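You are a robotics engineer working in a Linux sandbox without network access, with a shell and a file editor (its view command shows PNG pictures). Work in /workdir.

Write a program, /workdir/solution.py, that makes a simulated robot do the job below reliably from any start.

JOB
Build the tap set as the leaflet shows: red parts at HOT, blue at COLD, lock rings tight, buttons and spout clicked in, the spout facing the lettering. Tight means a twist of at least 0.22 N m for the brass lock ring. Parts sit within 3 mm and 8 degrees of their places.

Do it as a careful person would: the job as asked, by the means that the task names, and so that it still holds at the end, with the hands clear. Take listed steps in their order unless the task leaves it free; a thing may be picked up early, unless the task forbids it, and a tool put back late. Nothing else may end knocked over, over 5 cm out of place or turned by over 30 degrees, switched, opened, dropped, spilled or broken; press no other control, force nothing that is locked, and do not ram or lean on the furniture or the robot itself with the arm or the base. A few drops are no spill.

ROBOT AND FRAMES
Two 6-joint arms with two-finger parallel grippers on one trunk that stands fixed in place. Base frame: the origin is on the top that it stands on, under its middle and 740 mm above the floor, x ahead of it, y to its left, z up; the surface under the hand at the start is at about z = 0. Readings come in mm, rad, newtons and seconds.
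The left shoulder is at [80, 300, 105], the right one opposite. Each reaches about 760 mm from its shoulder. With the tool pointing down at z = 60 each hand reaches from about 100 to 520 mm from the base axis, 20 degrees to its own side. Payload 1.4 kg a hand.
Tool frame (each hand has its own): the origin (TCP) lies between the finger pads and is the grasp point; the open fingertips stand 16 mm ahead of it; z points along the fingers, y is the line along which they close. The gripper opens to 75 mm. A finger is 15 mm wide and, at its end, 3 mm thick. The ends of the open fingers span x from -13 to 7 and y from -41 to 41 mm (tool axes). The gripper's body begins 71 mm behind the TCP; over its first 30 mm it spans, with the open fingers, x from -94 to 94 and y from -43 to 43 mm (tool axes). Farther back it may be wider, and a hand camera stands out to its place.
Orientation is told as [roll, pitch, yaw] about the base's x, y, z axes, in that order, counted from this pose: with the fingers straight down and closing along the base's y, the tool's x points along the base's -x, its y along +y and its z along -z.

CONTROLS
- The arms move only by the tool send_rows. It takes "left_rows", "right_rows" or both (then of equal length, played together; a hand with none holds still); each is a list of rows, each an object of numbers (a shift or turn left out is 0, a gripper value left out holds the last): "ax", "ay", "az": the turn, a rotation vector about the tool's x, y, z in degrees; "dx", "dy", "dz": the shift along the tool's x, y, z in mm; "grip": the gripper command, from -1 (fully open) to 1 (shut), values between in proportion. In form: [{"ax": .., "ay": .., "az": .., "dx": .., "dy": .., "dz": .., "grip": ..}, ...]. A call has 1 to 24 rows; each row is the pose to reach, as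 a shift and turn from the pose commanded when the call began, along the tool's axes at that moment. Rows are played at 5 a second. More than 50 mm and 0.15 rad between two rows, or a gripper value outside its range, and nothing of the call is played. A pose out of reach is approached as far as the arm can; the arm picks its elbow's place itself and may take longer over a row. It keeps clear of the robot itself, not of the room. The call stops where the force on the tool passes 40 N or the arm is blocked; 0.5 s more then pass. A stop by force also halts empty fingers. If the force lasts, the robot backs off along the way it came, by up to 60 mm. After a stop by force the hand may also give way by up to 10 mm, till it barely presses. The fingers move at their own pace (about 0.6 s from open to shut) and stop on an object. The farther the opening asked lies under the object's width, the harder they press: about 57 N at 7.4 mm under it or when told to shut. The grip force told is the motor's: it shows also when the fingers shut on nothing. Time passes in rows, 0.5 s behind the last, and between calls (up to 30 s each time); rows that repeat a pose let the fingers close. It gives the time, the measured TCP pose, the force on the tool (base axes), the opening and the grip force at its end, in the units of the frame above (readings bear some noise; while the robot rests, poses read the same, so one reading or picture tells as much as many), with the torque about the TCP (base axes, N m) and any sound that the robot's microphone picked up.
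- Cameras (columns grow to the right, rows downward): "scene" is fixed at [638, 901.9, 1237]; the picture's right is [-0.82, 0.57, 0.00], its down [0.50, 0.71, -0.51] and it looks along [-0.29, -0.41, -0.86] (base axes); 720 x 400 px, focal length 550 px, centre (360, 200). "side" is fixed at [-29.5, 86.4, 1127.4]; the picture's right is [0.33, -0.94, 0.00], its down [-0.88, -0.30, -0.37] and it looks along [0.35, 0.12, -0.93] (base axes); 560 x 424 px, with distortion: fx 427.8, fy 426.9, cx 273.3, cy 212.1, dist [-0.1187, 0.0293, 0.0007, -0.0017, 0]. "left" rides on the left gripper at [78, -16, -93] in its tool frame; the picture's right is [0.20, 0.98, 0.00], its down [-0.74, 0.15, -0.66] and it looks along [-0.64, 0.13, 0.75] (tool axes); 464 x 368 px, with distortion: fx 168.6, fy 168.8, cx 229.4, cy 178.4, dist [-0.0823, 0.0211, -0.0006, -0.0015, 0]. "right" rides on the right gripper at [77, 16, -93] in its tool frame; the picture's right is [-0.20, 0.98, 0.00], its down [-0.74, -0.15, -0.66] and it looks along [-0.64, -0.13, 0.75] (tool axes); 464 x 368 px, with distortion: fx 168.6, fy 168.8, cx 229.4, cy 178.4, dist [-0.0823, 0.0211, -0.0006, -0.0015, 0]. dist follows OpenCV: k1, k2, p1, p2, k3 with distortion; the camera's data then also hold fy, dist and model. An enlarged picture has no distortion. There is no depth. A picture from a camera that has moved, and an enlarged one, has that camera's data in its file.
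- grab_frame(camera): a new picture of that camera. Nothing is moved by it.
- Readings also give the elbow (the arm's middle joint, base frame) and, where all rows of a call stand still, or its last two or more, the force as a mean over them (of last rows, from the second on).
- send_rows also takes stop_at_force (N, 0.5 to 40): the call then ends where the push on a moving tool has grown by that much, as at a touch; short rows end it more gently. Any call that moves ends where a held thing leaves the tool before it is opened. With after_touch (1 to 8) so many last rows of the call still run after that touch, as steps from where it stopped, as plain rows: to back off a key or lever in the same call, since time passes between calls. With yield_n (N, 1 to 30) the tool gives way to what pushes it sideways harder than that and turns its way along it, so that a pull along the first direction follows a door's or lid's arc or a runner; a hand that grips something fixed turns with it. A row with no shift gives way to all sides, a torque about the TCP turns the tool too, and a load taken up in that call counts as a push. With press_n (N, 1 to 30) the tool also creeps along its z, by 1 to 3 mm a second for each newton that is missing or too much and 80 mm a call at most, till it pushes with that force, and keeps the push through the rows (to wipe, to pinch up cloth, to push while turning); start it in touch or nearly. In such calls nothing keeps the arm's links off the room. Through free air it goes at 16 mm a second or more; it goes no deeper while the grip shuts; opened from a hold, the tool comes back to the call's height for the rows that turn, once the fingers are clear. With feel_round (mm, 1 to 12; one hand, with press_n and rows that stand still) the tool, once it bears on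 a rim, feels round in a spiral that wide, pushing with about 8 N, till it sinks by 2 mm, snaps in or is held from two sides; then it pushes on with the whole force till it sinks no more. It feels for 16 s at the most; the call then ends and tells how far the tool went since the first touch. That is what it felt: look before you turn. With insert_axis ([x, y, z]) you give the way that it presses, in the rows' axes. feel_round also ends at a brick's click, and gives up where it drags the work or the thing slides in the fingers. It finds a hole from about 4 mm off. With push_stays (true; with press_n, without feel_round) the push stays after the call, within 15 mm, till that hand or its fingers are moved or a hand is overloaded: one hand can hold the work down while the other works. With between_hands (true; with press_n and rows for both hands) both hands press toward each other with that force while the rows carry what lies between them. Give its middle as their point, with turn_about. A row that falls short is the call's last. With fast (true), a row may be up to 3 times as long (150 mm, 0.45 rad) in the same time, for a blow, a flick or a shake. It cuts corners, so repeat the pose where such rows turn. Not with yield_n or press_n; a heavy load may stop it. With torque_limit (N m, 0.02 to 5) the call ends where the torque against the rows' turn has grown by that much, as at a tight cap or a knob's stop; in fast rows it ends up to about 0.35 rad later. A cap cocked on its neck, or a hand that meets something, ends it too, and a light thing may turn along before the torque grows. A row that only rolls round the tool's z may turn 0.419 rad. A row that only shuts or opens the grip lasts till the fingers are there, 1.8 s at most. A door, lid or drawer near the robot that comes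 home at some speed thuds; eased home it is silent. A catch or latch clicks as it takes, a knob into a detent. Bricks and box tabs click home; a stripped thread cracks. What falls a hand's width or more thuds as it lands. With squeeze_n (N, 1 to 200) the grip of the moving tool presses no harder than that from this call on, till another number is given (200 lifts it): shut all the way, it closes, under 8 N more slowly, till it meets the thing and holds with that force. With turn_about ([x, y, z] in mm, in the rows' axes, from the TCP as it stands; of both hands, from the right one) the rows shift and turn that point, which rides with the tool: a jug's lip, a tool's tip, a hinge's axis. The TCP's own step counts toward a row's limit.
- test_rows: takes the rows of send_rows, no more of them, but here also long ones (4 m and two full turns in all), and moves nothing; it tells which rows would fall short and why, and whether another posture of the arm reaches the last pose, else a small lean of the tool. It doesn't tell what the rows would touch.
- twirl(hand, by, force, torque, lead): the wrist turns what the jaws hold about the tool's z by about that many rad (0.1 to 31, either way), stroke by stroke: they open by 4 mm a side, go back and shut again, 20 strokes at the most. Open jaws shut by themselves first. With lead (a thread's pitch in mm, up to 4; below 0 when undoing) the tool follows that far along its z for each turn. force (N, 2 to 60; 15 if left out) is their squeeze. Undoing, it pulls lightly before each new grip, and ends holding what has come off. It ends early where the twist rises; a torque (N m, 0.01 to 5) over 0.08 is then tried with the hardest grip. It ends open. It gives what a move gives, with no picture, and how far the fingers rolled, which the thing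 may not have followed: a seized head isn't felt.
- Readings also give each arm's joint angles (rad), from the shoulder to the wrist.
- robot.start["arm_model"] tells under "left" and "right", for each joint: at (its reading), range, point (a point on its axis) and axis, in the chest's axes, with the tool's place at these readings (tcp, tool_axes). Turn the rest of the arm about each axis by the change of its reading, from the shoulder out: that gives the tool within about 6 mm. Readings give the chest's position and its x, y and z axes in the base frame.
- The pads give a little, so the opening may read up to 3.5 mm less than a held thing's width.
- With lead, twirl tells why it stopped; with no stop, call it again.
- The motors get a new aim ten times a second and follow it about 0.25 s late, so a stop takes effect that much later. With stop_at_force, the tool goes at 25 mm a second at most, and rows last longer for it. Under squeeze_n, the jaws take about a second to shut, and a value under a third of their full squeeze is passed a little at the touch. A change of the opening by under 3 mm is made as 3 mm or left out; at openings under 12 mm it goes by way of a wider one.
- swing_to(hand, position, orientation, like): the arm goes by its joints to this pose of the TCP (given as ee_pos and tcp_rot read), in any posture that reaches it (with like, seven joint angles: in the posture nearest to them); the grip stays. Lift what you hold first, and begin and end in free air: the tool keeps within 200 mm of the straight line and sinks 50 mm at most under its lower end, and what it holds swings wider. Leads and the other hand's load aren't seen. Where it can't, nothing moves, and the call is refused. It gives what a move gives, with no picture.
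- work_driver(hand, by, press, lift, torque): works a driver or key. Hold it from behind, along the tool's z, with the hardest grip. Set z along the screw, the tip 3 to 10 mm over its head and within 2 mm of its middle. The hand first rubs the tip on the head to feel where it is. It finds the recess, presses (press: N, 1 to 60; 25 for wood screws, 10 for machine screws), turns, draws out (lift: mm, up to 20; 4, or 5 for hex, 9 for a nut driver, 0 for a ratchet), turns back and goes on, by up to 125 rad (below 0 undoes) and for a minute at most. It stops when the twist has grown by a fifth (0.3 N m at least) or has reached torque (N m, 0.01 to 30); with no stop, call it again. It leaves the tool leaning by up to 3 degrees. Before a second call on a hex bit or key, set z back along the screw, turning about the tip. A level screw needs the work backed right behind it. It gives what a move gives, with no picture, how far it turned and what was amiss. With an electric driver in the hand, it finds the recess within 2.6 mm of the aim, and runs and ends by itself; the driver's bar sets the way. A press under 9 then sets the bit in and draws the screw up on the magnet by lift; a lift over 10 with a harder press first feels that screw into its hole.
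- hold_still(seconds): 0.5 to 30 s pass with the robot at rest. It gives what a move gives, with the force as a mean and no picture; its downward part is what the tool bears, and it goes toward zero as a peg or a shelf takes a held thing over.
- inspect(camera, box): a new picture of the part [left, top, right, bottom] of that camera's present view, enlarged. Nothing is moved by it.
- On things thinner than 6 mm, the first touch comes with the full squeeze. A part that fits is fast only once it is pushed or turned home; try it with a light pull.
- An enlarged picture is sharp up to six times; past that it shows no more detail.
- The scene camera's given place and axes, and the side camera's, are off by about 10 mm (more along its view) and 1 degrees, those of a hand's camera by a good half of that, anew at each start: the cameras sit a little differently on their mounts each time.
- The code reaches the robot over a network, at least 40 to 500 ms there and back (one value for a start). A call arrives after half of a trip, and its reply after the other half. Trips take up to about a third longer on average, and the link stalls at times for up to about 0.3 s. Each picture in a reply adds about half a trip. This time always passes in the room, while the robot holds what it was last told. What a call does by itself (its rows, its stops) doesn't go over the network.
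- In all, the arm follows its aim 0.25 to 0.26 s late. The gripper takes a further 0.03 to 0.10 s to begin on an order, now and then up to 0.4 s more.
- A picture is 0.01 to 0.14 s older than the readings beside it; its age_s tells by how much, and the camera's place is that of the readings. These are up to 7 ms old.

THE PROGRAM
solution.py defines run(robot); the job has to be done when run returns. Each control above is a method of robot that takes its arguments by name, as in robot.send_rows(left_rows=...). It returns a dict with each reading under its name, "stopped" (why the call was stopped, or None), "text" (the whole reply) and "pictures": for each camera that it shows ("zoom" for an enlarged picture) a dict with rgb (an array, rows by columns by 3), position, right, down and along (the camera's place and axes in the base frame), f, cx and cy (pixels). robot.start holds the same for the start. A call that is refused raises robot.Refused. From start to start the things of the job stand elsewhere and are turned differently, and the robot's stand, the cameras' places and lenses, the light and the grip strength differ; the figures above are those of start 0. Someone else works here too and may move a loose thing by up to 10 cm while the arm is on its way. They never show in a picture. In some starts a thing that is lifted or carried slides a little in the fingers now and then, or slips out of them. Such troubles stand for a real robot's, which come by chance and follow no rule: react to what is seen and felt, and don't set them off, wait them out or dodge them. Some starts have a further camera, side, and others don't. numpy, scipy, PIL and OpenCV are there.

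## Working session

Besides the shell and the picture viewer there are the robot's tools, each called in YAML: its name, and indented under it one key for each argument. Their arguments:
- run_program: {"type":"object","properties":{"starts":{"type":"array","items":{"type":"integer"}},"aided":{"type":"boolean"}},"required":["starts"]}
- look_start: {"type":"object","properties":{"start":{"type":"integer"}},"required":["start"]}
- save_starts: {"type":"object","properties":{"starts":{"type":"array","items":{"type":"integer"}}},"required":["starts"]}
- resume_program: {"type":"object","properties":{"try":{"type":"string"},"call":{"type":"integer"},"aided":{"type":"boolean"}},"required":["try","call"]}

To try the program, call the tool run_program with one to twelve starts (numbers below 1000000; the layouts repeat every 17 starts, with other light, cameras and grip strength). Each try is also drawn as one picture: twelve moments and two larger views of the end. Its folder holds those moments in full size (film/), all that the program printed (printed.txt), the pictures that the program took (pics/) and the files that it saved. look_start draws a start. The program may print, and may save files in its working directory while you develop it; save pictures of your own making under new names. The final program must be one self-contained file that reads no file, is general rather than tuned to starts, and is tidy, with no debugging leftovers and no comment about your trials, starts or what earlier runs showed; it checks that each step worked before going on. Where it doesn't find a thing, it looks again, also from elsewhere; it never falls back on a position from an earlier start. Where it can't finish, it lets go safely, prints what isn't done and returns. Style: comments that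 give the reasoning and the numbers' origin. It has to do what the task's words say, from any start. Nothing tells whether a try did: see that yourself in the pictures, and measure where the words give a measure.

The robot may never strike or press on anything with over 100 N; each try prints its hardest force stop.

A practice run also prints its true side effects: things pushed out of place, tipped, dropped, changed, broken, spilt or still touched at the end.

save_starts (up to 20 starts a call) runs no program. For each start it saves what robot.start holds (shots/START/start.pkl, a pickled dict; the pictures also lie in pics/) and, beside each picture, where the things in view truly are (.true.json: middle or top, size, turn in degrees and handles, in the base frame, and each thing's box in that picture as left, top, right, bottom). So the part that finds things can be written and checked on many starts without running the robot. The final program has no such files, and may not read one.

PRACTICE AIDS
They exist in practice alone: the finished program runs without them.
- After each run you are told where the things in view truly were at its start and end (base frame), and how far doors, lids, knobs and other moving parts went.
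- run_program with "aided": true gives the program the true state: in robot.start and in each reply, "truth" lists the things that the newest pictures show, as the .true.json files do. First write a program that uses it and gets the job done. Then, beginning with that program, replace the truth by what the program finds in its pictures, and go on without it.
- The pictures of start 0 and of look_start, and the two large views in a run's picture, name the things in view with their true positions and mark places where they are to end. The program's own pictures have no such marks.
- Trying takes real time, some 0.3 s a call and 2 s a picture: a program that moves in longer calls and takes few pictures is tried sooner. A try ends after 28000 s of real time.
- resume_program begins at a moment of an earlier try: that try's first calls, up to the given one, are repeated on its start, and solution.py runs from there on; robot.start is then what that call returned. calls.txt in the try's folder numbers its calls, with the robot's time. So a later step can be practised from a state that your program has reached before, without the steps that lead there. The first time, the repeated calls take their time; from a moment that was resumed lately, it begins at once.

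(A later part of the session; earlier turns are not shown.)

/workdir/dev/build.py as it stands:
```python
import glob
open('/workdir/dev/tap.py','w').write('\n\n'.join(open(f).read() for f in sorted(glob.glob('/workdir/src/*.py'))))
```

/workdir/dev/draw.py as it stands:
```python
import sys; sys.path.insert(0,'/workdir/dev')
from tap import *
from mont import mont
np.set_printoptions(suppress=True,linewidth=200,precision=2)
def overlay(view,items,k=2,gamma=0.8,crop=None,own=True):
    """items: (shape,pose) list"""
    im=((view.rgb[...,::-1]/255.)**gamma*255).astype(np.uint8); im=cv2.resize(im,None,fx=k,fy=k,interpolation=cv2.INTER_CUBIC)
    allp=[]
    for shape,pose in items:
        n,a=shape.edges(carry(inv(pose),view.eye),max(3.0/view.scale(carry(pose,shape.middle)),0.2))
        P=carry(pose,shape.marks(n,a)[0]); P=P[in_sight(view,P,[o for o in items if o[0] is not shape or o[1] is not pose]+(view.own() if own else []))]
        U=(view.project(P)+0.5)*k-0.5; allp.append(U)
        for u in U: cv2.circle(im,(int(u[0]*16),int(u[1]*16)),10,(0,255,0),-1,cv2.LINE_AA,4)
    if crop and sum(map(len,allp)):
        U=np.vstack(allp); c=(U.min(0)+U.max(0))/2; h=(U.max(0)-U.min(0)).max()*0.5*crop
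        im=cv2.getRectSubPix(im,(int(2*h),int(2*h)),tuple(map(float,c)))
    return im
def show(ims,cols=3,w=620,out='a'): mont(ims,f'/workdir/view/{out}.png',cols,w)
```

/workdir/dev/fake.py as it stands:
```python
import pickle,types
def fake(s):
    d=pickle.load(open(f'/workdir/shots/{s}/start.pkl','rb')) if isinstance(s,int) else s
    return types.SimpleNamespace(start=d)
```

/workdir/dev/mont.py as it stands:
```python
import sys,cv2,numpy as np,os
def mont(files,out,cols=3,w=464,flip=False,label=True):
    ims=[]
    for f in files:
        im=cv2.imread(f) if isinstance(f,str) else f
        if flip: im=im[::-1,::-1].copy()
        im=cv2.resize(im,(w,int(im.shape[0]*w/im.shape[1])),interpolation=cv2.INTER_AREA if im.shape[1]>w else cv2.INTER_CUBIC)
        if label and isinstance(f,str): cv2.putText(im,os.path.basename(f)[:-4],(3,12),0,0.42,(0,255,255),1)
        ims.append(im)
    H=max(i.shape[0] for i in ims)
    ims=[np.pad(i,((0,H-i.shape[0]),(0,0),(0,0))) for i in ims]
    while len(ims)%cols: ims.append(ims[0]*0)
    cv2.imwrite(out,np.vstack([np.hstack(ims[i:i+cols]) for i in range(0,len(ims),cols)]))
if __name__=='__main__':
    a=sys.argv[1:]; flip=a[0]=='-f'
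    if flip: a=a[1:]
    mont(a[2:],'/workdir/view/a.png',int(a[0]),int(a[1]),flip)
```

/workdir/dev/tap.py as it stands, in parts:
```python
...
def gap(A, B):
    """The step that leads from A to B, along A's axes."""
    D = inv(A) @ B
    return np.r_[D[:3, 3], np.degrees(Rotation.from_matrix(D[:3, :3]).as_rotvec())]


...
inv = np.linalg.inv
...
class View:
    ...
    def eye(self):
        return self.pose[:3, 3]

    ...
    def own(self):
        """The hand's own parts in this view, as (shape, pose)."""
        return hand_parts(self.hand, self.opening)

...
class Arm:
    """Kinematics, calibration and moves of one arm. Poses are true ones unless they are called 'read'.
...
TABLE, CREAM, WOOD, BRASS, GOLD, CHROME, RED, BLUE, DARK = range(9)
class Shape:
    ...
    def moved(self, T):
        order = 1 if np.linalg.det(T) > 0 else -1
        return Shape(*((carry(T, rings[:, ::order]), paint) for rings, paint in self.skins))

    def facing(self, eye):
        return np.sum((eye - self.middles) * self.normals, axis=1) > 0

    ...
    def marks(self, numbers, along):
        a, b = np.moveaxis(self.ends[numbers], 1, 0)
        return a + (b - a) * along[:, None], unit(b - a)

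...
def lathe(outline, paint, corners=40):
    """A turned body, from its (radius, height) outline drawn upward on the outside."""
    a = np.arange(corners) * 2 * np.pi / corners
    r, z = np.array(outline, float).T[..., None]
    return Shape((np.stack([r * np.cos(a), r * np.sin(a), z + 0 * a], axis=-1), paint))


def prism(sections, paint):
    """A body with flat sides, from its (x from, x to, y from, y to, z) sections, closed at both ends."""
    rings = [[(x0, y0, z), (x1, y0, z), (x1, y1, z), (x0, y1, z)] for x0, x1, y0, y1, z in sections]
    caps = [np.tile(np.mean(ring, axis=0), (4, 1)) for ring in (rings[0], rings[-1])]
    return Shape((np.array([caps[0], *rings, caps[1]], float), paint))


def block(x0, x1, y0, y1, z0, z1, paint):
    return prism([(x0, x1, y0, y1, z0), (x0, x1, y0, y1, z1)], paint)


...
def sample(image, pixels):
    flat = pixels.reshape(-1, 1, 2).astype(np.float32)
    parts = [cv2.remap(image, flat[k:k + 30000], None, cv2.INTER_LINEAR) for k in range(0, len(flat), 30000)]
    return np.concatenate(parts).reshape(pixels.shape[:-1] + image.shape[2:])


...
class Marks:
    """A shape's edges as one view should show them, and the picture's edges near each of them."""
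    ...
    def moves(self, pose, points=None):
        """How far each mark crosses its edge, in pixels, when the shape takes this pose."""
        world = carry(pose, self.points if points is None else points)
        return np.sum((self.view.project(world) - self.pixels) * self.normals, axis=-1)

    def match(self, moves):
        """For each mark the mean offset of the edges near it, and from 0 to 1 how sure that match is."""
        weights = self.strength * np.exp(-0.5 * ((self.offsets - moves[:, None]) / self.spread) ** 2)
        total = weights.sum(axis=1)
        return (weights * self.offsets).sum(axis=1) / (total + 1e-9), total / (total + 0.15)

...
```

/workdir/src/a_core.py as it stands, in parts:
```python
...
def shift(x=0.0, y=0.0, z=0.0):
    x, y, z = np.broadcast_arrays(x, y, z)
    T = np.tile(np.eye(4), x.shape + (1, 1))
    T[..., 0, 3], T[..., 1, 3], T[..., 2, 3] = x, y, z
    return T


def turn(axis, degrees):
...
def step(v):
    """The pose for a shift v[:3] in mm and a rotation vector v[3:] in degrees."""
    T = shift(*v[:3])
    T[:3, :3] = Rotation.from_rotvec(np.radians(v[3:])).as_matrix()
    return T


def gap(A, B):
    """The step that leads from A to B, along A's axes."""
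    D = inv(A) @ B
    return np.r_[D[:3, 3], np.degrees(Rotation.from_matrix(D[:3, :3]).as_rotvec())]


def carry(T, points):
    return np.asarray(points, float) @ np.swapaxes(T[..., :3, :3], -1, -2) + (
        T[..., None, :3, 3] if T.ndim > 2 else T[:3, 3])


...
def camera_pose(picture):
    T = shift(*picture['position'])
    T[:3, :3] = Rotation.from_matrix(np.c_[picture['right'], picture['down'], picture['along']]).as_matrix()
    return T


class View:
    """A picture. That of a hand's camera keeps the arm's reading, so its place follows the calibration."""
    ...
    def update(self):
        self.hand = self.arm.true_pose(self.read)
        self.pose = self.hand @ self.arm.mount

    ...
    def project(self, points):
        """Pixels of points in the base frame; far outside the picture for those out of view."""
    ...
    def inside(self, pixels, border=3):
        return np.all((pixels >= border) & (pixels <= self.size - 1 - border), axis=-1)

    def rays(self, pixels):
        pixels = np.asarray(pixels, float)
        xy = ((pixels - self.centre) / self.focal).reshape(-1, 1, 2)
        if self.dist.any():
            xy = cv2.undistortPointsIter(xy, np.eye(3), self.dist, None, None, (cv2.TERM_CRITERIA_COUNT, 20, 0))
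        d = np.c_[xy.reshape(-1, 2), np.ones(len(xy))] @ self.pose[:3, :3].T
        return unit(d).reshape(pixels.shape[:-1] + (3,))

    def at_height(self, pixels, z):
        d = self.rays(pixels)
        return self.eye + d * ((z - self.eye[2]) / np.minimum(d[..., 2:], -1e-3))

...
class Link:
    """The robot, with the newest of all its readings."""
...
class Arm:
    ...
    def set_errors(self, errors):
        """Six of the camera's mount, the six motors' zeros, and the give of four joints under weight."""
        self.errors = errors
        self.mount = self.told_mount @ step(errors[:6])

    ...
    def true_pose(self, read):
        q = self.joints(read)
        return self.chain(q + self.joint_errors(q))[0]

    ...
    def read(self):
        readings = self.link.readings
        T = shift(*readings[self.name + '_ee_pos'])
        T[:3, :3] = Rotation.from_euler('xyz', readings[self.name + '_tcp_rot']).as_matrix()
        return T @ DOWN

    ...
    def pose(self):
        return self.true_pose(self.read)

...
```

View /workdir/view/a.png

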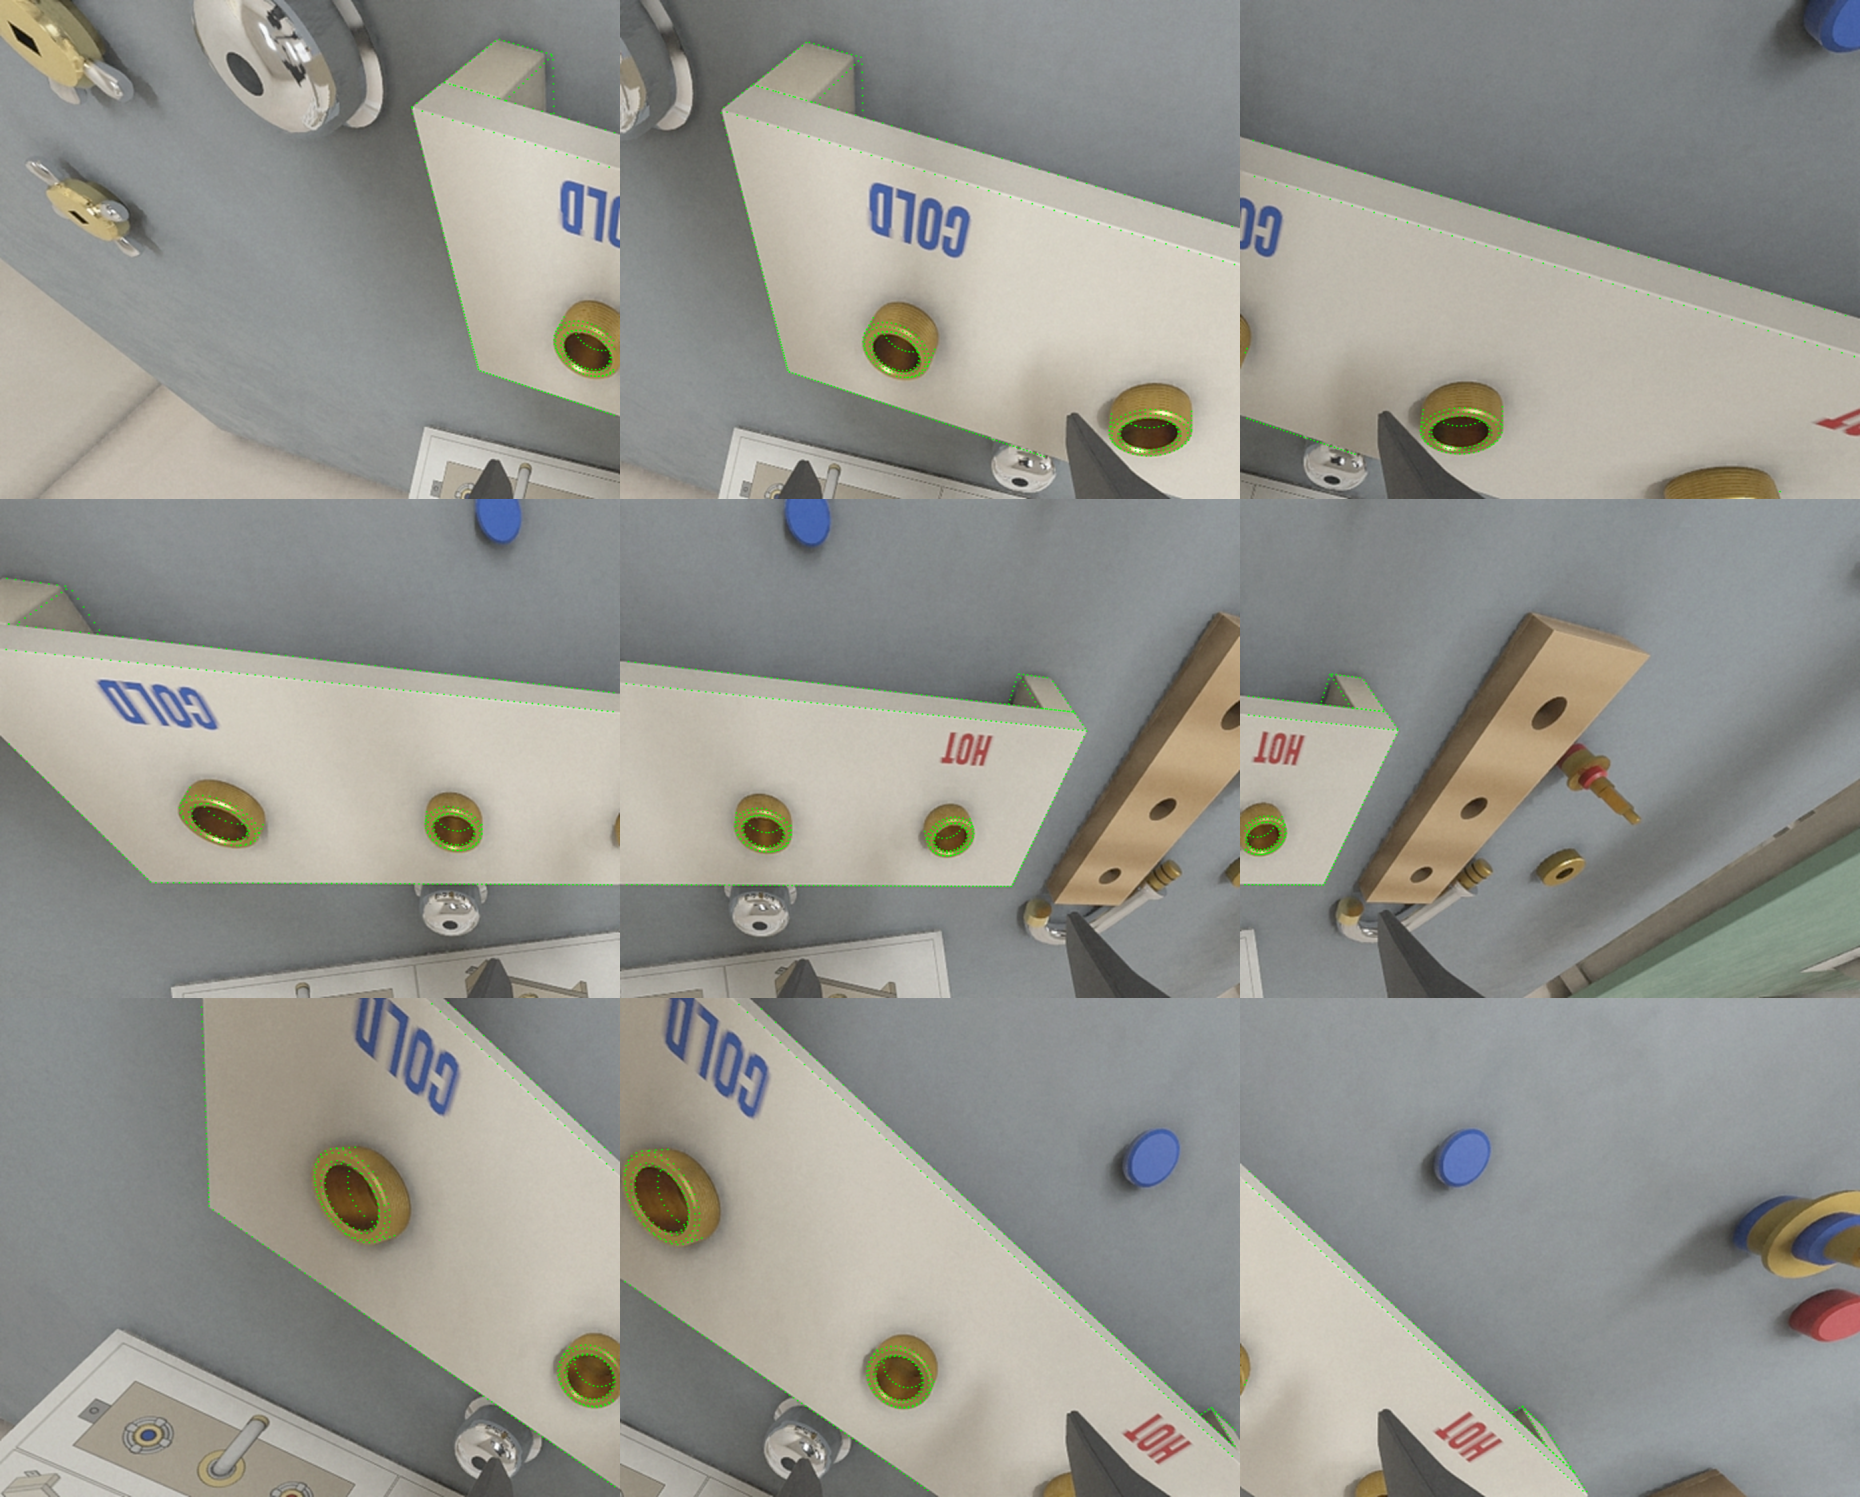

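```bash
cd /workdir; cat > dev/bundle.py <<'E'
from draw import *
def bundle(build,p,groups,psig,slack,reaches=(0.8,0.5,0.3,0.2,0.15,0.15),own=True,verbose=True,others=lambda i:()):
    """groups: list of [pose, views]; each has its own pose with prior slack around its first value"""
    p=np.array(p,float); p0=p.copy(); psig=np.broadcast_to(psig,p.shape).astype(float); free=np.flatnonzero(psig>0); n=len(free)
    first=[g[0] for g in groups]; nud=np.array([step(v) for v in 0.05*np.eye(6)]); P6=np.diag(1/np.square(slack))
    for reach in reaches:
        sh=build(p); ds=[]
        for k in free:
            q=p.copy(); q[k]+=0.02; ds.append(build(q))
        data=[]
        for i,(T,views) in enumerate(groups):
            ms=[Marks(sh,T,v,reach,[*others(i),*(v.own() if own else [])]) for v in views]; ms=[m for m in ms if len(m.points)]
            data.append([(m,np.c_[m.moves(T@nud).T/0.05,np.array([m.moves(T,d.marks(m.numbers,m.along)[0]) for d in ds]).T/0.02]) for m in ms])
        N=n+6*len(groups); x=np.zeros(N)
        for it in range(6):
            H=np.zeros((N,N)); b=np.zeros(N); H[:n,:n]=np.diag(1/psig[free]**2); b[:n]=(p0-p)[free]/psig[free]**2; Q=[];R=[]
            for i,dd in enumerate(data):
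                ix=np.r_[n+6*i+np.arange(6),np.arange(n)]; j=ix[:6]
                H[np.ix_(j,j)]+=P6; b[j]+=P6@gap(groups[i][0],first[i])
                for m,J in dd:
                    o,s=m.match(J@x[ix]); W=J.T*s*m.weights; H[np.ix_(ix,ix)]+=W@J; b[ix]+=W@o; Q.append(s); R.append(((o-J@x[ix])/m.scale)[s>0.5])
            x=np.linalg.solve(H,b)
        p[free]+=x[:n]
        for i,g in enumerate(groups): g[0]=g[0]@step(x[n+6*i:n+6*i+6])
        if verbose: print(reach,'q',np.concatenate(Q).mean().round(3),'rms',np.concatenate(R).std().round(3),p)
    e=np.zeros(len(p)); e[free]=np.sqrt(np.diag(inv(H))[:n])
    if verbose: print('   sd',e)
    return p
E
cat > dev/t2.py <<'E'
from bundle import *
from fake import fake
import pickle
D=pickle.load(open('/workdir/runs/006_start12/cal.pkl','rb')); res=pickle.load(open('t1.pkl','rb'))
L=Link(fake(12)); A=Arm(L,'right')
def deck(p):
    Lh,W,T,S,xo,H,leg,r,h,c,rb,c2=p
    s=block(-W-xo,W-xo,-Lh,Lh,-T,0,CREAM)+block(-W-xo,W-xo,-Lh,-Lh+leg,-H,-T,CREAM)+block(-W-xo,W-xo,Lh-leg,Lh,-H,-T,CREAM)
    seat=lathe([(rb,0),(r,0),(r,h-c),(r-c,h),(rb+c2,h),(rb,h-c2),(rb,0)],BRASS)
    for y in (-S,0,S): s=s+seat.moved(shift(y=y))
    return s
p0=np.array([159.3,53.6,18.3,100,4.4,56,16,13.4,12,1,9.5,0.8])
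G=[]
for e,T in zip(D,res):
    V=[View(p,None) for p in e['pics']]
    for v in V: v.opening=75; v.hand=v.pose@inv(A.told_mount)
    G.append([T,V[1:]])
sig=np.ones(12)*2; sig[3]=0
p=bundle(deck,p0,G,sig,[5,5,5,3,3,3],(1.5,1,0.8,0.5,0.3,0.2,0.15,0.15))
pickle.dump((p,[g[0] for g in G]),open('t2.pkl','wb'))
sh=deck(p); ims=[]
for i,k in ((0,1),(7,1),(23,0)):
    im=overlay(G[i][1][k],[(sh,G[i][0])],k=4); ims.append(im)
show([ims[0][:1200,300:1500],ims[1][400:1400,400:1400],ims[2][200:1300,200:1300]],3,640)
E
cd dev; time python3 t2.py
```

```text
1.5 q 0.827 rms 0.436 [160.06  53.96  17.45 100.     3.89  55.1   18.05  13.16  14.72   0.79   9.82   0.48]
1 q 0.8 rms 0.3 [159.76  53.83  17.48 100.     4.25  54.94  17.94  13.5   13.14   0.18   9.6    0.14]
0.8 q 0.792 rms 0.26 [159.73  53.81  17.45 100.     4.32  54.91  17.89  13.56  12.76  -0.03   9.61   0.05]
0.5 q 0.773 rms 0.224 [159.72  53.79  17.42 100.     4.35  54.94  17.86  13.58  12.71  -0.06   9.57   0.04]
0.3 q 0.757 rms 0.196 [159.76  53.81  17.39 100.     4.3   54.97  17.86  13.57  12.77  -0.07   9.55   0.04]
0.2 q 0.748 rms 0.183 [159.78  53.82  17.38 100.     4.28  55.    17.85  13.56  12.79  -0.07   9.54   0.04]
0.15 q 0.743 rms 0.179 [159.79  53.82  17.37 100.     4.27  55.    17.85  13.55  12.81  -0.07   9.53   0.04]
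0.15 q 0.743 rms 0.178 [159.79  53.82  17.37 100.     4.27  54.99  17.84  13.56  12.81  -0.07   9.53   0.04]
   sd [0.01 0.01 0.02 0.   0.01 0.04 0.02 0.   0.01 0.01 0.   0.01]
real	0m6.032s
user	0m11.216s
sys	0m0.456s
```

View /workdir/view/a.png

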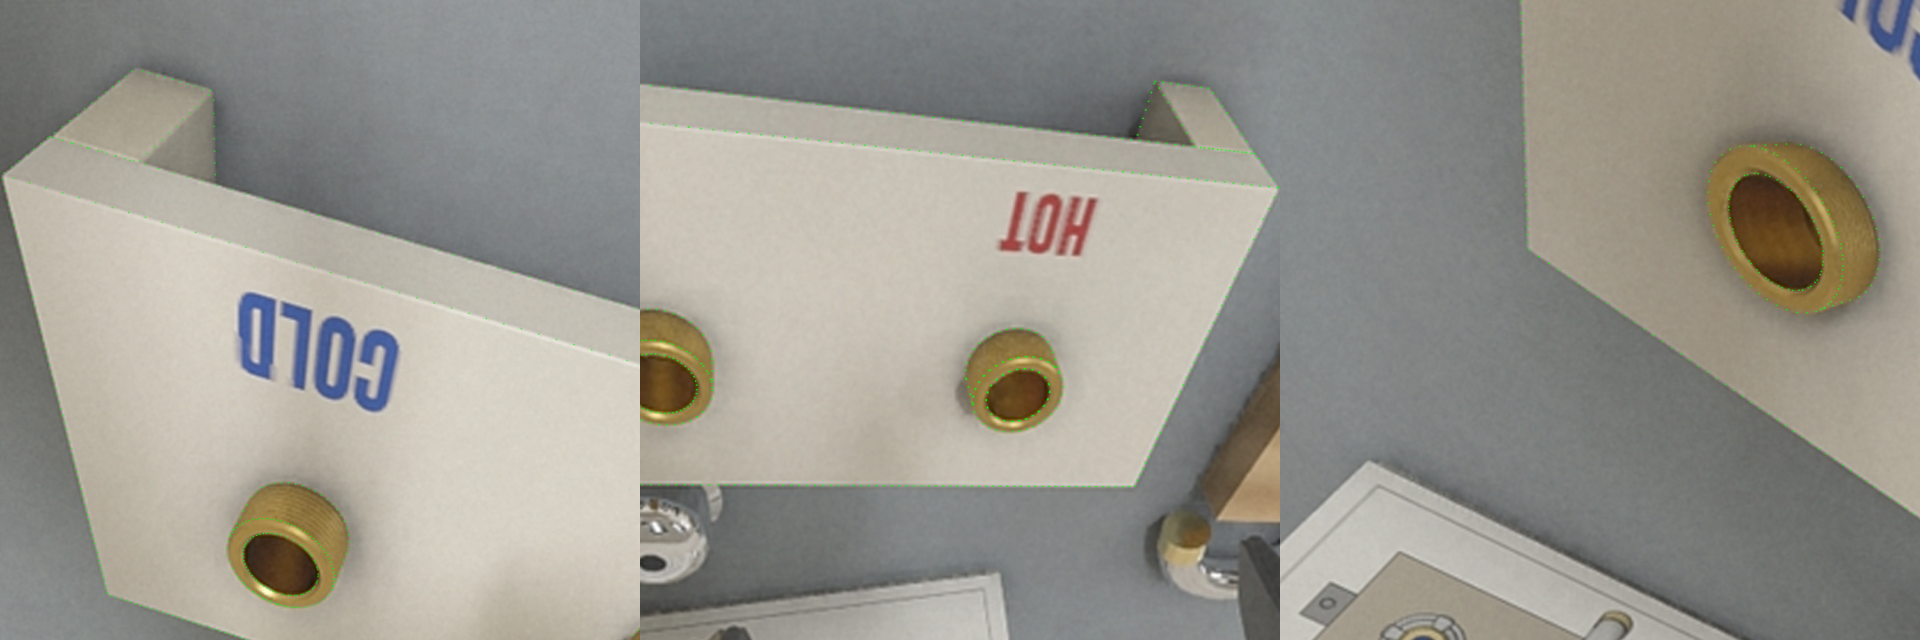

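```bash
cd /workdir; python3 - <<'E'
p='/workdir/src/a_core.py'; s=open(p).read()
s=s.replace('''def carry(T, points):''','''def lever(B):
    """The matrix that turns a small step of a pose A into the step of the pose A @ B."""
    return np.array([gap(B, step(v) @ B) for v in 0.01 * np.eye(6)]).T / 0.01


def carry(T, points):''')
s=s.replace('''    D = inv(A) @ B
    return np.r_[D[:3, 3], np.degrees(Rotation.from_matrix(D[:3, :3]).as_rotvec())]''','''    D = inv(A) @ B
    return np.concatenate([D[..., :3, 3], Rotation.from_matrix(D[..., :3, :3]).as_rotvec(degrees=True)], axis=-1)''')
open(p,'w').write(s)
E
python3 dev/build.py; cat > dev/t3.py <<'E'
from bundle import *
from fake import fake
import pickle
D=pickle.load(open('/workdir/runs/006_start12/cal.pkl','rb')); p,res=pickle.load(open('t2.pkl','rb'))
L=Link(fake(12)); A=Arm(L,'right')
cams=np.array([camera_pose(e['pics'][1]) for e in D]); reads=cams@inv(A.told_mount); rel=inv(cams)@np.array(res)
print(gap(camera_pose(D[0]['pics'][0]),cams[0]))
sig=np.r_[5,5,8,.6,.6,.6,2,2,2,2,2,4,1,1,1,1]
def f(x,tilt,sc):
    A.set_errors(x[:16]); deck=shift(*x[16:19])@turn('z',x[19])@step(np.r_[0,0,0,x[20:22]*tilt,0])
    r=rel.copy(); r[:,:3,3]*=1+x[22]/100*sc
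    return np.r_[(gap(A.true_pose(reads)@A.mount,deck@inv(r))/[.3,.3,.3,.1,.1,.1]).ravel(),x[:16]/sig,x[20:]*0.01]
for tilt,sc in ((0,0),(1,0),(0,1),(1,1)):
    x0=np.zeros(23); x0[16:20]=[335,-200,55,4]
    s=least_squares(f,x0,args=(tilt,sc),loss='soft_l1'); r=s.fun[:300].reshape(50,6)*[.3,.3,.3,.1,.1,.1]
    sd=np.sqrt(np.diag(inv(s.jac.T@s.jac)))
    print(tilt,sc,round(s.cost),r.std(0)); print('  ',s.x[:6],s.x[6:12],s.x[12:16],s.x[16:]); print('  sd',sd[:6],sd[6:12],sd[12:16],sd[16:])
    if not tilt and not sc: pickle.dump(s.x,open('t3.pkl','wb'))
E
cd dev; time python3 t3.py
```

```text
[ 0.  0.  0.  0.  0. -0.]
0 0 214 [0.67 0.5  0.46 0.14 0.17 0.13]
   [-4.14 -2.24 10.06 -0.14  0.02  0.25] [ 0.   -0.29 -0.04  0.04  0.76  4.35] [0.05 0.08 0.15 0.25] [ 338.47 -199.46   56.94   -0.01    0.      0.      0.  ]
  sd [1.29 0.28 0.29 0.05 0.41 0.47] [2.   0.09 0.46 0.16 0.04 0.63] [0.01 0.08 0.1  0.17] [  3.51   9.73   0.69   2.   100.   100.   100.  ]
1 0 192 [0.67 0.46 0.46 0.13 0.14 0.13]
   [-4.18 -2.63 10.57 -0.09  0.04  0.27] [-0.   -0.1   0.49 -0.05  0.74  4.41] [0.07 0.02 0.3  0.81] [ 337.2  -199.67   53.64   -0.04   -0.1     0.52    0.  ]
  sd [1.3  0.28 0.3  0.04 0.42 0.48] [2.   0.09 0.45 0.15 0.06 0.64] [0.01 0.08 0.1  0.18] [  3.51   9.68   0.84   2.     0.06   0.08 100.  ]
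0 1 214 [0.67 0.5  0.46 0.14 0.17 0.13]
   [-4.14 -2.21 10.08 -0.14  0.02  0.25] [ 0.   -0.3   0.02  0.04  0.76  4.35] [0.05 0.07 0.16 0.25] [ 338.41 -199.49   56.99   -0.01    0.      0.     -0.03]
  sd [1.29 0.3  0.3  0.05 0.41 0.47] [2.   0.1  0.5  0.16 0.04 0.63] [0.01 0.08 0.1  0.17] [  3.52   9.72   0.7    2.   100.   100.     0.1 ]
1 1 192 [0.67 0.46 0.46 0.13 0.14 0.13]
   [-4.18 -2.74 10.5  -0.09  0.04  0.27] [ 0.   -0.06  0.33 -0.04  0.75  4.41] [0.07 0.04 0.3  0.82] [ 337.34 -199.62   53.35   -0.05   -0.11    0.54    0.11]
  sd [1.3  0.3  0.31 0.04 0.42 0.48] [2.   0.1  0.47 0.16 0.06 0.64] [0.01 0.08 0.1  0.18] [3.52 9.69 0.88 2.   0.06 0.08 0.1 ]
real	0m1.604s
user	0m1.711s
sys	0m0.064s
```

```bash
cd /workdir/dev; cat > t4.py <<'E'
from bundle import *
from fake import fake
import pickle
F=pickle.load(open('/workdir/runs/007_start12/fing.pkl','rb')); x=pickle.load(open('t3.pkl','rb'))
L=Link(fake(12)); A=Arm(L,'right'); A.set_errors(x[:16])
ims=[]
for g in (-1,0):
    e=F[('right',g)]; L.readings.update(e['s'])
    for pic in e['pics']:
        v=View(pic,A); k=3
        im=((v.rgb[...,::-1]/255.)**0.6*255).astype(np.uint8); im=cv2.resize(im,None,fx=k,fy=k,interpolation=cv2.INTER_CUBIC)
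        y=-v.opening/2
        # grid on the inner face of the far finger
        for xx in range(-60,31,10):
            P=carry(v.hand,[(xx,y,z) for z in range(-70,21,2)]); U=(v.project(P)+.5)*k-.5
            cv2.polylines(im,[(U*16).astype(np.int32)],False,(0,255,255) if xx==0 else (0,200,0),1,cv2.LINE_AA,4)
        for zz in list(range(-70,11,10))+[16]:
            P=carry(v.hand,[(xx,y,zz) for xx in range(-60,31,2)]); U=(v.project(P)+.5)*k-.5
            cv2.polylines(im,[(U*16).astype(np.int32)],False,(0,0,255) if zz in(0,16) else (255,100,0),1,cv2.LINE_AA,4)
        ims.append(im)
show([ims[0][400:1000,200:800],ims[1][350:1100,0:750],ims[3][300:1050,150:900]],3,660)
E
python3 t4.py
```

```text
(no output)
```

View /workdir/view/a.png

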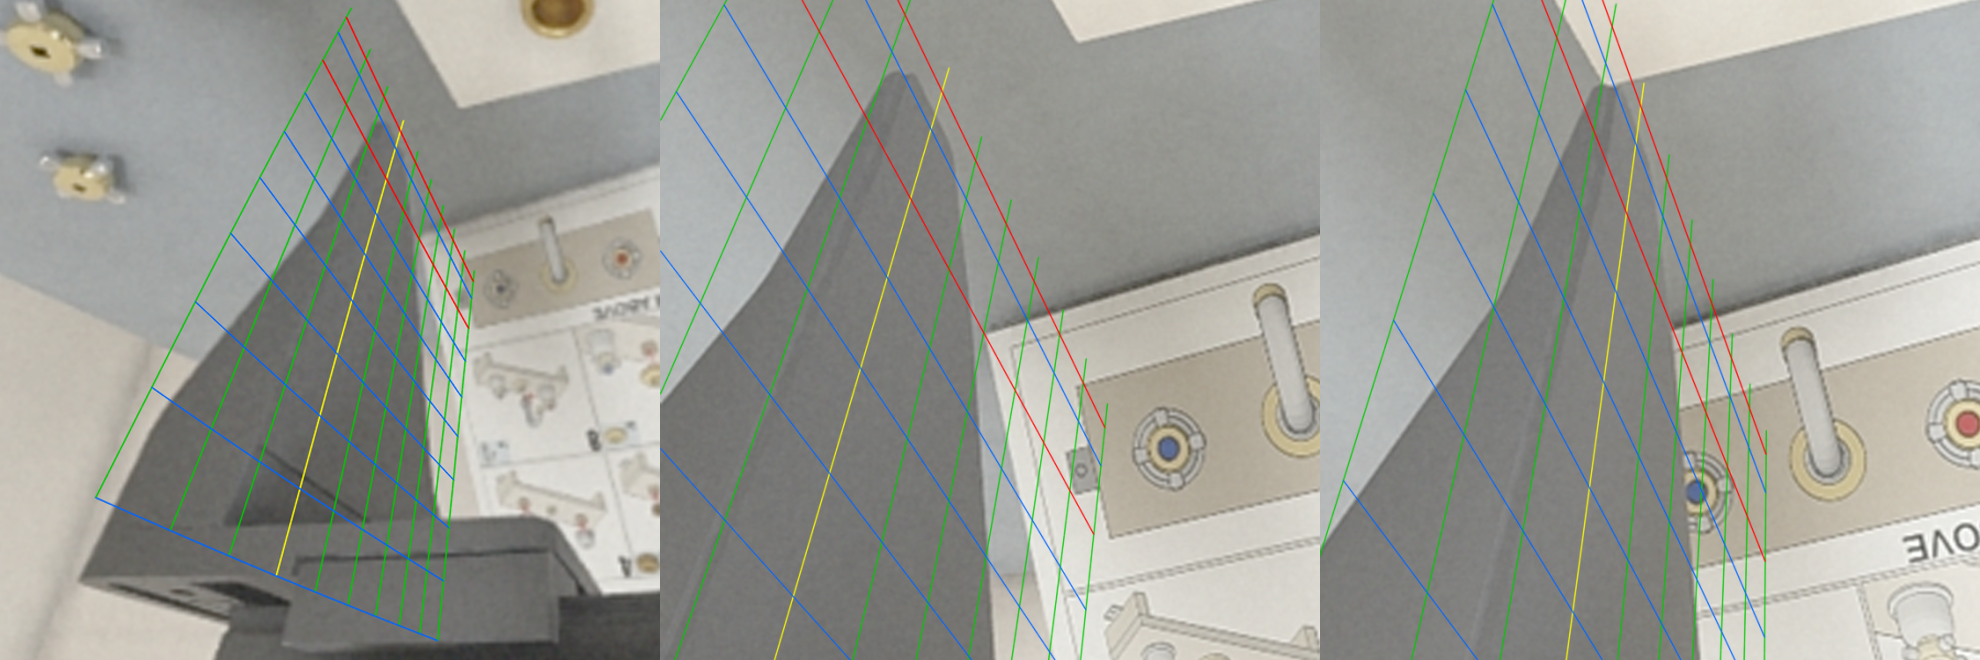

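```bash
cd /workdir/dev; cat > t5.py <<'E'
from bundle import *
from fake import fake
import pickle
F=pickle.load(open('/workdir/runs/007_start12/fing.pkl','rb')); x=pickle.load(open('t3.pkl','rb'))
L=Link(fake(12)); A=Arm(L,'right'); A.set_errors(x[:16])
def finger(p):
    z0,a0,b0,t0, a1,b1,t1, z2,a2,b2,t2, a3,b3,t3,y3, y0=p
    return prism([(a3,b3,y3,t3,-55),(a2,b2,y0,t2,z2),(a1,b1,y0,t1,z0-2),(a0,b0,y0,t0,z0)],DARK)
def pair(p,w):
    f=finger(p); return f.moved(shift(y=w/2))+f.moved(shift(y=-w/2)@np.diag([1.,-1,1,1]))
p=np.array([11.5,-5,5,2, -8,7,2.5, -15,-27,9,6, -57,13,24,1.5, 0.])
V=[]
for g in (-1,0,1):
    e=F[('right',g)]; L.readings.update(e['s']); V+=[View(pic,A) for pic in e['pics']]
p0=p.copy()
for reach in (2,1.5,1,.7,.5,.3,.2,.2,.15):
    data=[]
    for v in V:
        sh=pair(p,v.opening); m=Marks(sh,v.hand,v,reach); fr=sh.facing(carry(inv(v.hand),v.eye))[sh.sides[m.numbers]]
        ok=(fr[:,0]!=fr[:,1])&(m.points[:,2]>-50)&((v.opening>5)|(np.abs(m.points[:,1])>1.8)); m.strength*=ok[:,None]
        J=np.array([m.moves(v.hand,pair(p+d,v.opening).marks(m.numbers,m.along)[0]) for d in 0.02*np.eye(len(p))]).T/0.02; data.append((m,J))
    x=np.zeros(len(p))
    for it in range(8):
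        H=np.eye(len(p))/9; b=(p0-p)/9; R=[]
        for m,J in data:
            o,s=m.match(J@x); W=J.T*s*m.weights; H+=W@J; b+=W@o; R.append(((o-J@x)/m.scale)[s>.5])
        x=np.linalg.solve(H,b)
    p=p+x; print(reach,np.concatenate(R).std().round(3),len(np.concatenate(R)),p)
print(np.sqrt(np.diag(inv(H))))
show([overlay(v,[(pair(p,v.opening),v.hand)],own=False,gamma=0.6) for v in (V[1],V[3],V[5],V[0])],2,928)
E
python3 t5.py
```

```text
2 0.449 744 [ 12.46  -2.36   5.27   2.    -6.71   8.06   1.23 -13.72 -28.82   7.14   6.01 -61.24   5.98  24.71   2.66  -0.22]
1.5 0.385 770 [ 11.67  -3.21   4.91   1.91  -7.     8.15   1.25 -14.61 -26.56   7.16   6.33 -58.48   6.96  23.31   1.83  -0.42]
1 0.29 762 [ 11.65  -2.63   4.47   1.9   -7.05   7.84   1.67 -15.1  -25.63   7.39   6.28 -64.37   7.23  23.     3.07  -0.46]
0.7 0.292 762 [ 11.64  -3.4    5.77   1.7   -7.11   7.8    1.73 -15.2  -25.76   7.37   6.31 -61.43   7.55  22.73   2.42  -0.42]
0.5 0.279 745 [ 11.83  -3.56   5.99   2.    -7.2    7.83   1.68 -15.14 -25.69   7.34   6.3  -62.67   7.67  22.61   2.63  -0.39]
0.3 0.274 750 [ 11.68  -3.13   4.77   1.71  -7.05   7.77   1.73 -15.18 -25.8    7.36   6.3  -61.72   7.75  22.56   2.49  -0.4 ]
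0.2 0.263 726 [ 11.67  -4.53   5.47   2.    -7.14   7.75   1.71 -15.32 -25.83   7.37   6.35 -62.03   7.76  22.57   2.51  -0.4 ]
0.2 0.266 738 [ 11.67  -3.59   5.22   1.71  -7.19   7.72   1.74 -15.27 -25.86   7.39   6.32 -62.06   7.73  22.59   2.53  -0.38]
0.15 0.248 681 [ 11.67  -3.96   5.55   2.    -7.06   7.75   1.74 -15.13 -25.75   7.4    6.25 -61.84   7.79  22.57   2.49  -0.39]
[0.16 1.09 0.7  3.   0.28 0.13 0.08 0.29 0.3  0.11 0.1  0.61 0.18 0.13 0.1  0.04]
```

View /workdir/view/a.png

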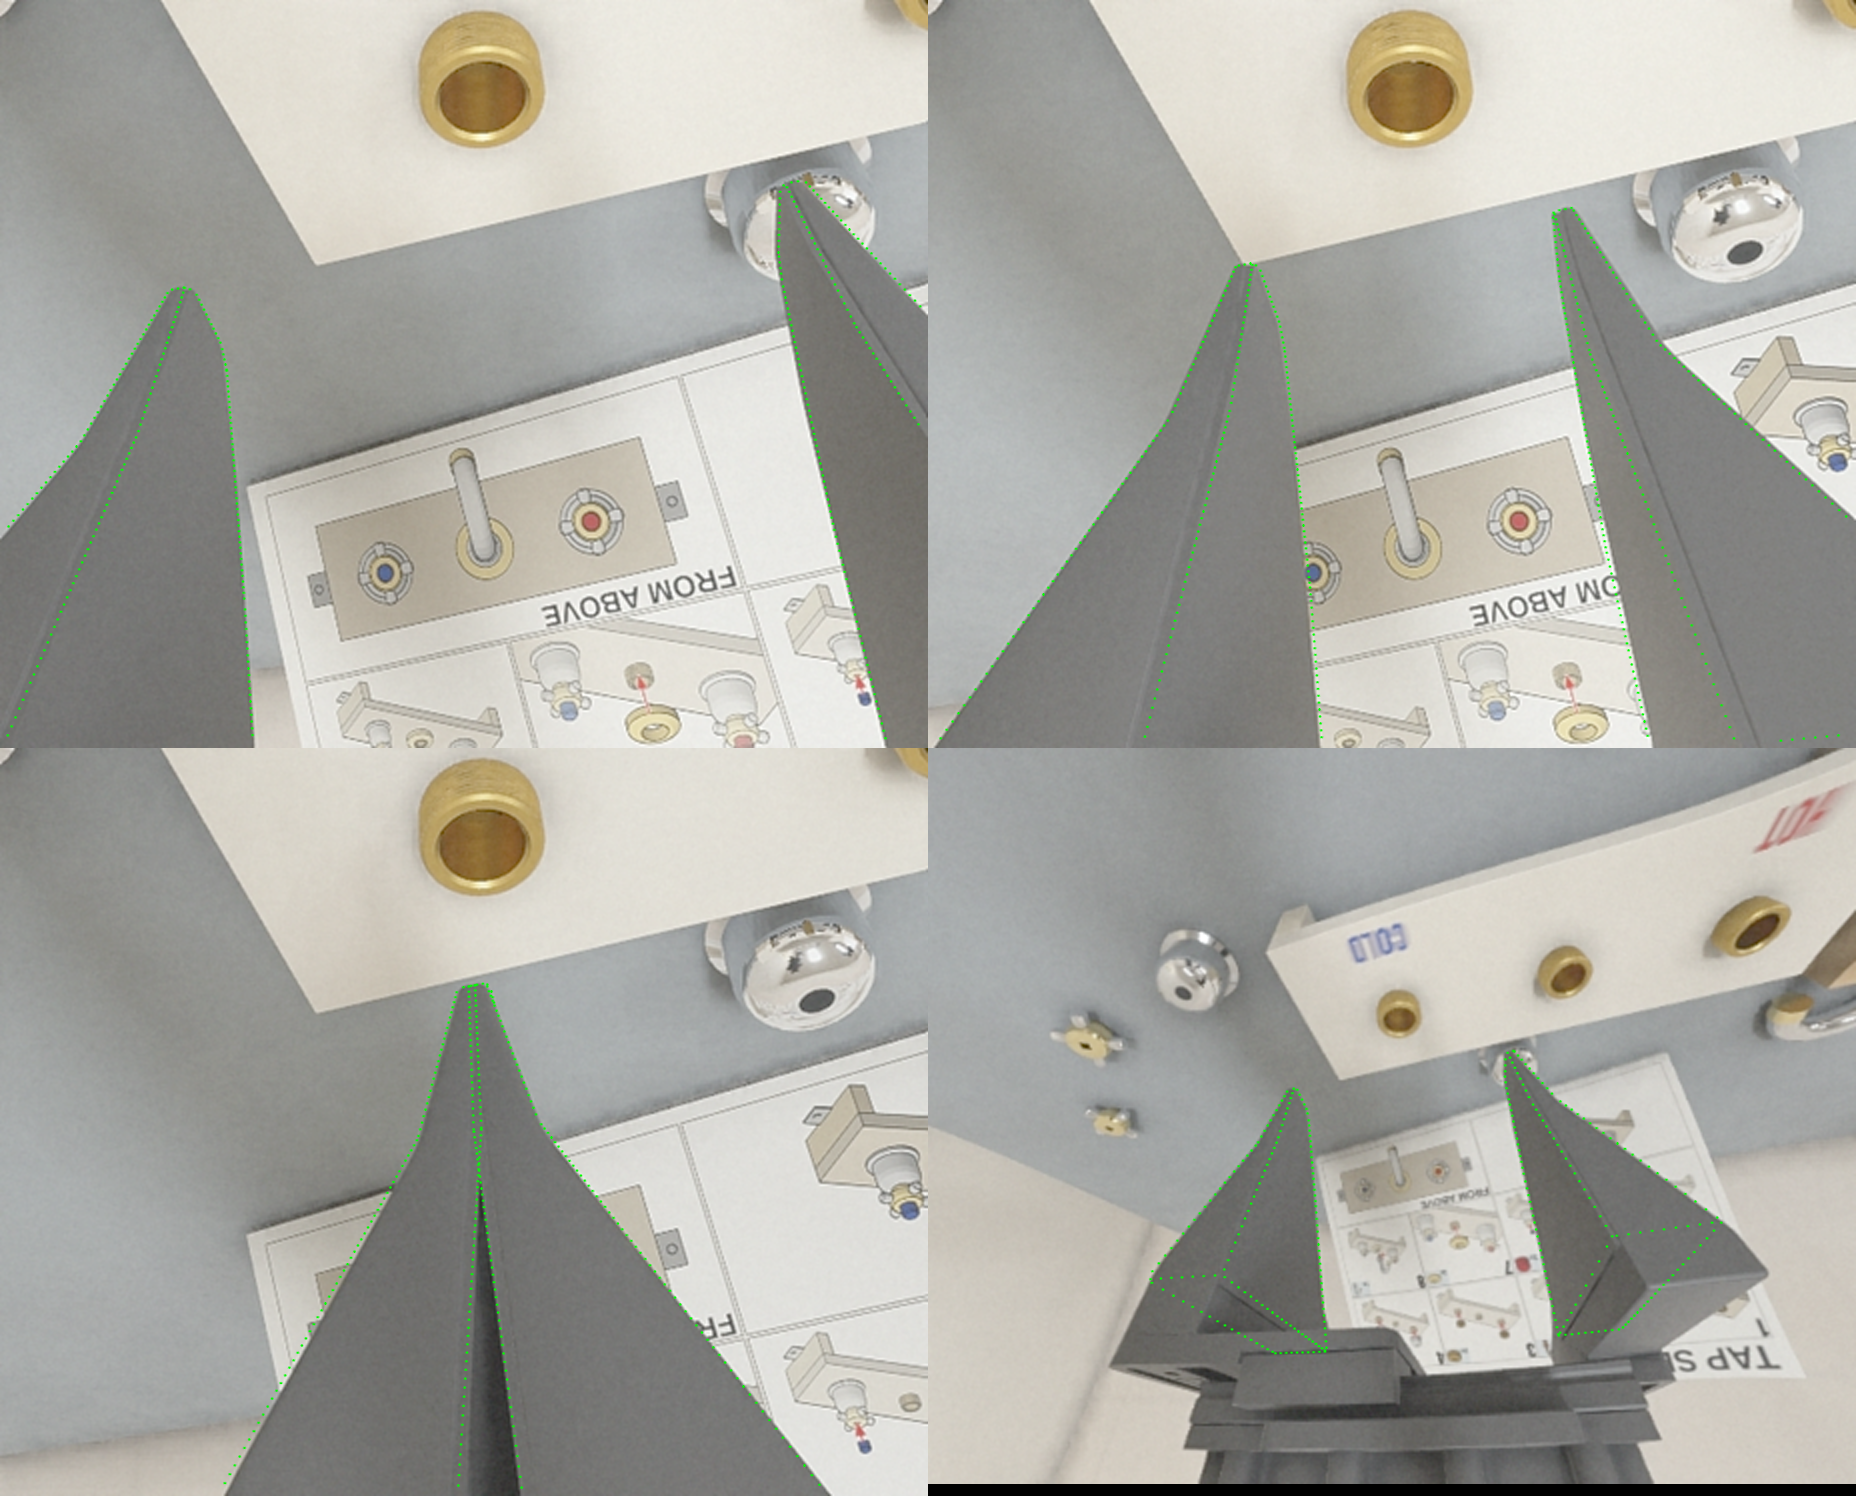

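```bash
cd /workdir/dev; cat > t6.py <<'E'
from draw import *
from fake import fake
import pickle
for s in range(9):
    st,S=pickle.load(open(f'/workdir/runs/009_start{s}/survey.pkl','rb')); L=Link(fake(st)); arms={h:Arm(L,h) for h in ('left','right')}
    for h in arms:
        out=[];fg=[]
        for hand,op,pics in S:
            if hand!=h: continue
            V=[View(p,arms[h]) for p in pics]; g=np.stack(np.meshgrid(np.arange(10,220,4),np.arange(10,150,4)),-1).reshape(-1,2).astype(float)
            P=V[0].eye+V[0].rays(g)*200; a=cv2.blur(V[0].rgb,(5,5)).astype(np.float32); b=cv2.blur(V[1].rgb,(9,9)).astype(np.float32)
            u=V[1].project(P); ok=V[1].inside(u); ca,cb=sample(a,g[ok]),sample(b,u[ok]); out.append(np.median(cb/ca,0))
            T=V[0].at_height(g,0); k=(T[:,0]>20)&(T[:,0]<500)&(abs(T[:,1])<380); c=sample(a,g[k]) if k.sum()>200 else None
            if c is not None:
                c=c[c[:,0]<c[:,2]*1.05]
                if len(c)>100: m=np.median(c,0); fg.append([m[1],100*np.log(m[0]/m[2]),100*np.log(m[1]/np.sqrt(m[0]*m[2]))])
        out=np.array(out); fg=np.array(fg)
        print(s,h,'zoom/full',out.mean(0),out.std(0),' table G',fg[:,0].round(),'u',fg[:,1].round(),'v',fg[:,2].round())
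E
python3 t6.py
```

```text
0 left zoom/full [1.23 1.23 1.23] [0.09 0.09 0.09]  table G [129. 146. 149. 136. 180.] u [-20. -21.  -1.  -3.   0.] v [5. 5. 7. 6. 6.]
0 right zoom/full [1.11 1.11 1.11] [0.07 0.07 0.07]  table G [137. 112. 119. 120.] u [-1.  0. -1. -1.] v [2. 3. 3. 2.]
1 left zoom/full [1.1 1.1 1.1] [0.07 0.07 0.07]  table G [138. 149. 153. 153. 134.] u [ 0. -1. -1.  1.  2.] v [1. 1. 2. 1. 1.]
1 right zoom/full [1.15 1.16 1.17] [0.09 0.09 0.09]  table G [105. 112.] u [5. 4.] v [-0. -1.]
2 left zoom/full [1.17 1.17 1.17] [0.08 0.08 0.08]  table G [131. 134. 132. 126.] u [5. 5. 4. 5.] v [1. 1. 0. 1.]
2 right zoom/full [1.12 1.13 1.14] [0.06 0.05 0.04]  table G [126. 127. 117.] u [ 1. -1.  1.] v [2. 2. 1.]
3 left zoom/full [1.2 1.2 1.2] [0.06 0.06 0.06]  table G [ 96. 105.  90.  98. 108.] u [-5. -6. -6. -5. -5.] v [3. 2. 2. 3. 2.]
3 right zoom/full [1.08 1.08 1.08] [0.04 0.04 0.04]  table G [124.  97. 101. 103.] u [1. 2. 3. 2.] v [2. 2. 3. 3.]
4 left zoom/full [1.12 1.12 1.12] [0.06 0.06 0.06]  table G [138. 136. 141. 132. 116.] u [-1. -3. -3. -2. -1.] v [1. 1. 1. 1. 1.]
4 right zoom/full [1.18 1.19 1.19] [0.07 0.07 0.08]  table G [94. 98. 88.] u [-7. -8. -6.] v [2. 2. 3.]
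5 left zoom/full [1.14 1.13 1.13] [0.08 0.08 0.08]  table G [132. 149. 143. 141. 126.] u [-13. -15. -14. -12. -11.] v [2. 2. 2. 2. 2.]
5 right zoom/full [1.15 1.15 1.15] [0.08 0.08 0.07]  table G [123. 129. 109. 120.] u [-12. -12. -11. -12.] v [-0.  0. -0. -0.]
6 left zoom/full [1.13 1.13 1.13] [0.07 0.07 0.08]  table G [117. 141. 138. 142. 126.] u [-3. -5. -4. -3. -2.] v [ 0. -0.  0.  0.  0.]
6 right zoom/full [1.14 1.15 1.15] [0.06 0.06 0.05]  table G [106. 102. 108.] u [2. 1. 2.] v [-1. -2. -1.]
7 left zoom/full [1.16 1.16 1.16] [0.11 0.11 0.11]  table G [112. 128. 129. 117. 111.] u [-1. -3. -2. -2.  0.] v [1. 2. 1. 2. 2.]
7 right zoom/full [1.15 1.15 1.16] [0.06 0.06 0.06]  table G [101. 110. 117.] u [-4. -6. -4.] v [3. 1. 3.]
8 left zoom/full [1.14 1.14 1.15] [0.09 0.09 0.09]  table G [130. 129. 118. 128. 111.] u [-3. -5. -3. -3. -2.] v [1. 1. 1. 1. 1.]
8 right zoom/full [1.12 1.12 1.12] [0.07 0.07 0.07]  table G [108. 110.  99.  97.] u [-11. -12. -10. -12.] v [2. 2. 2. 2.]
```

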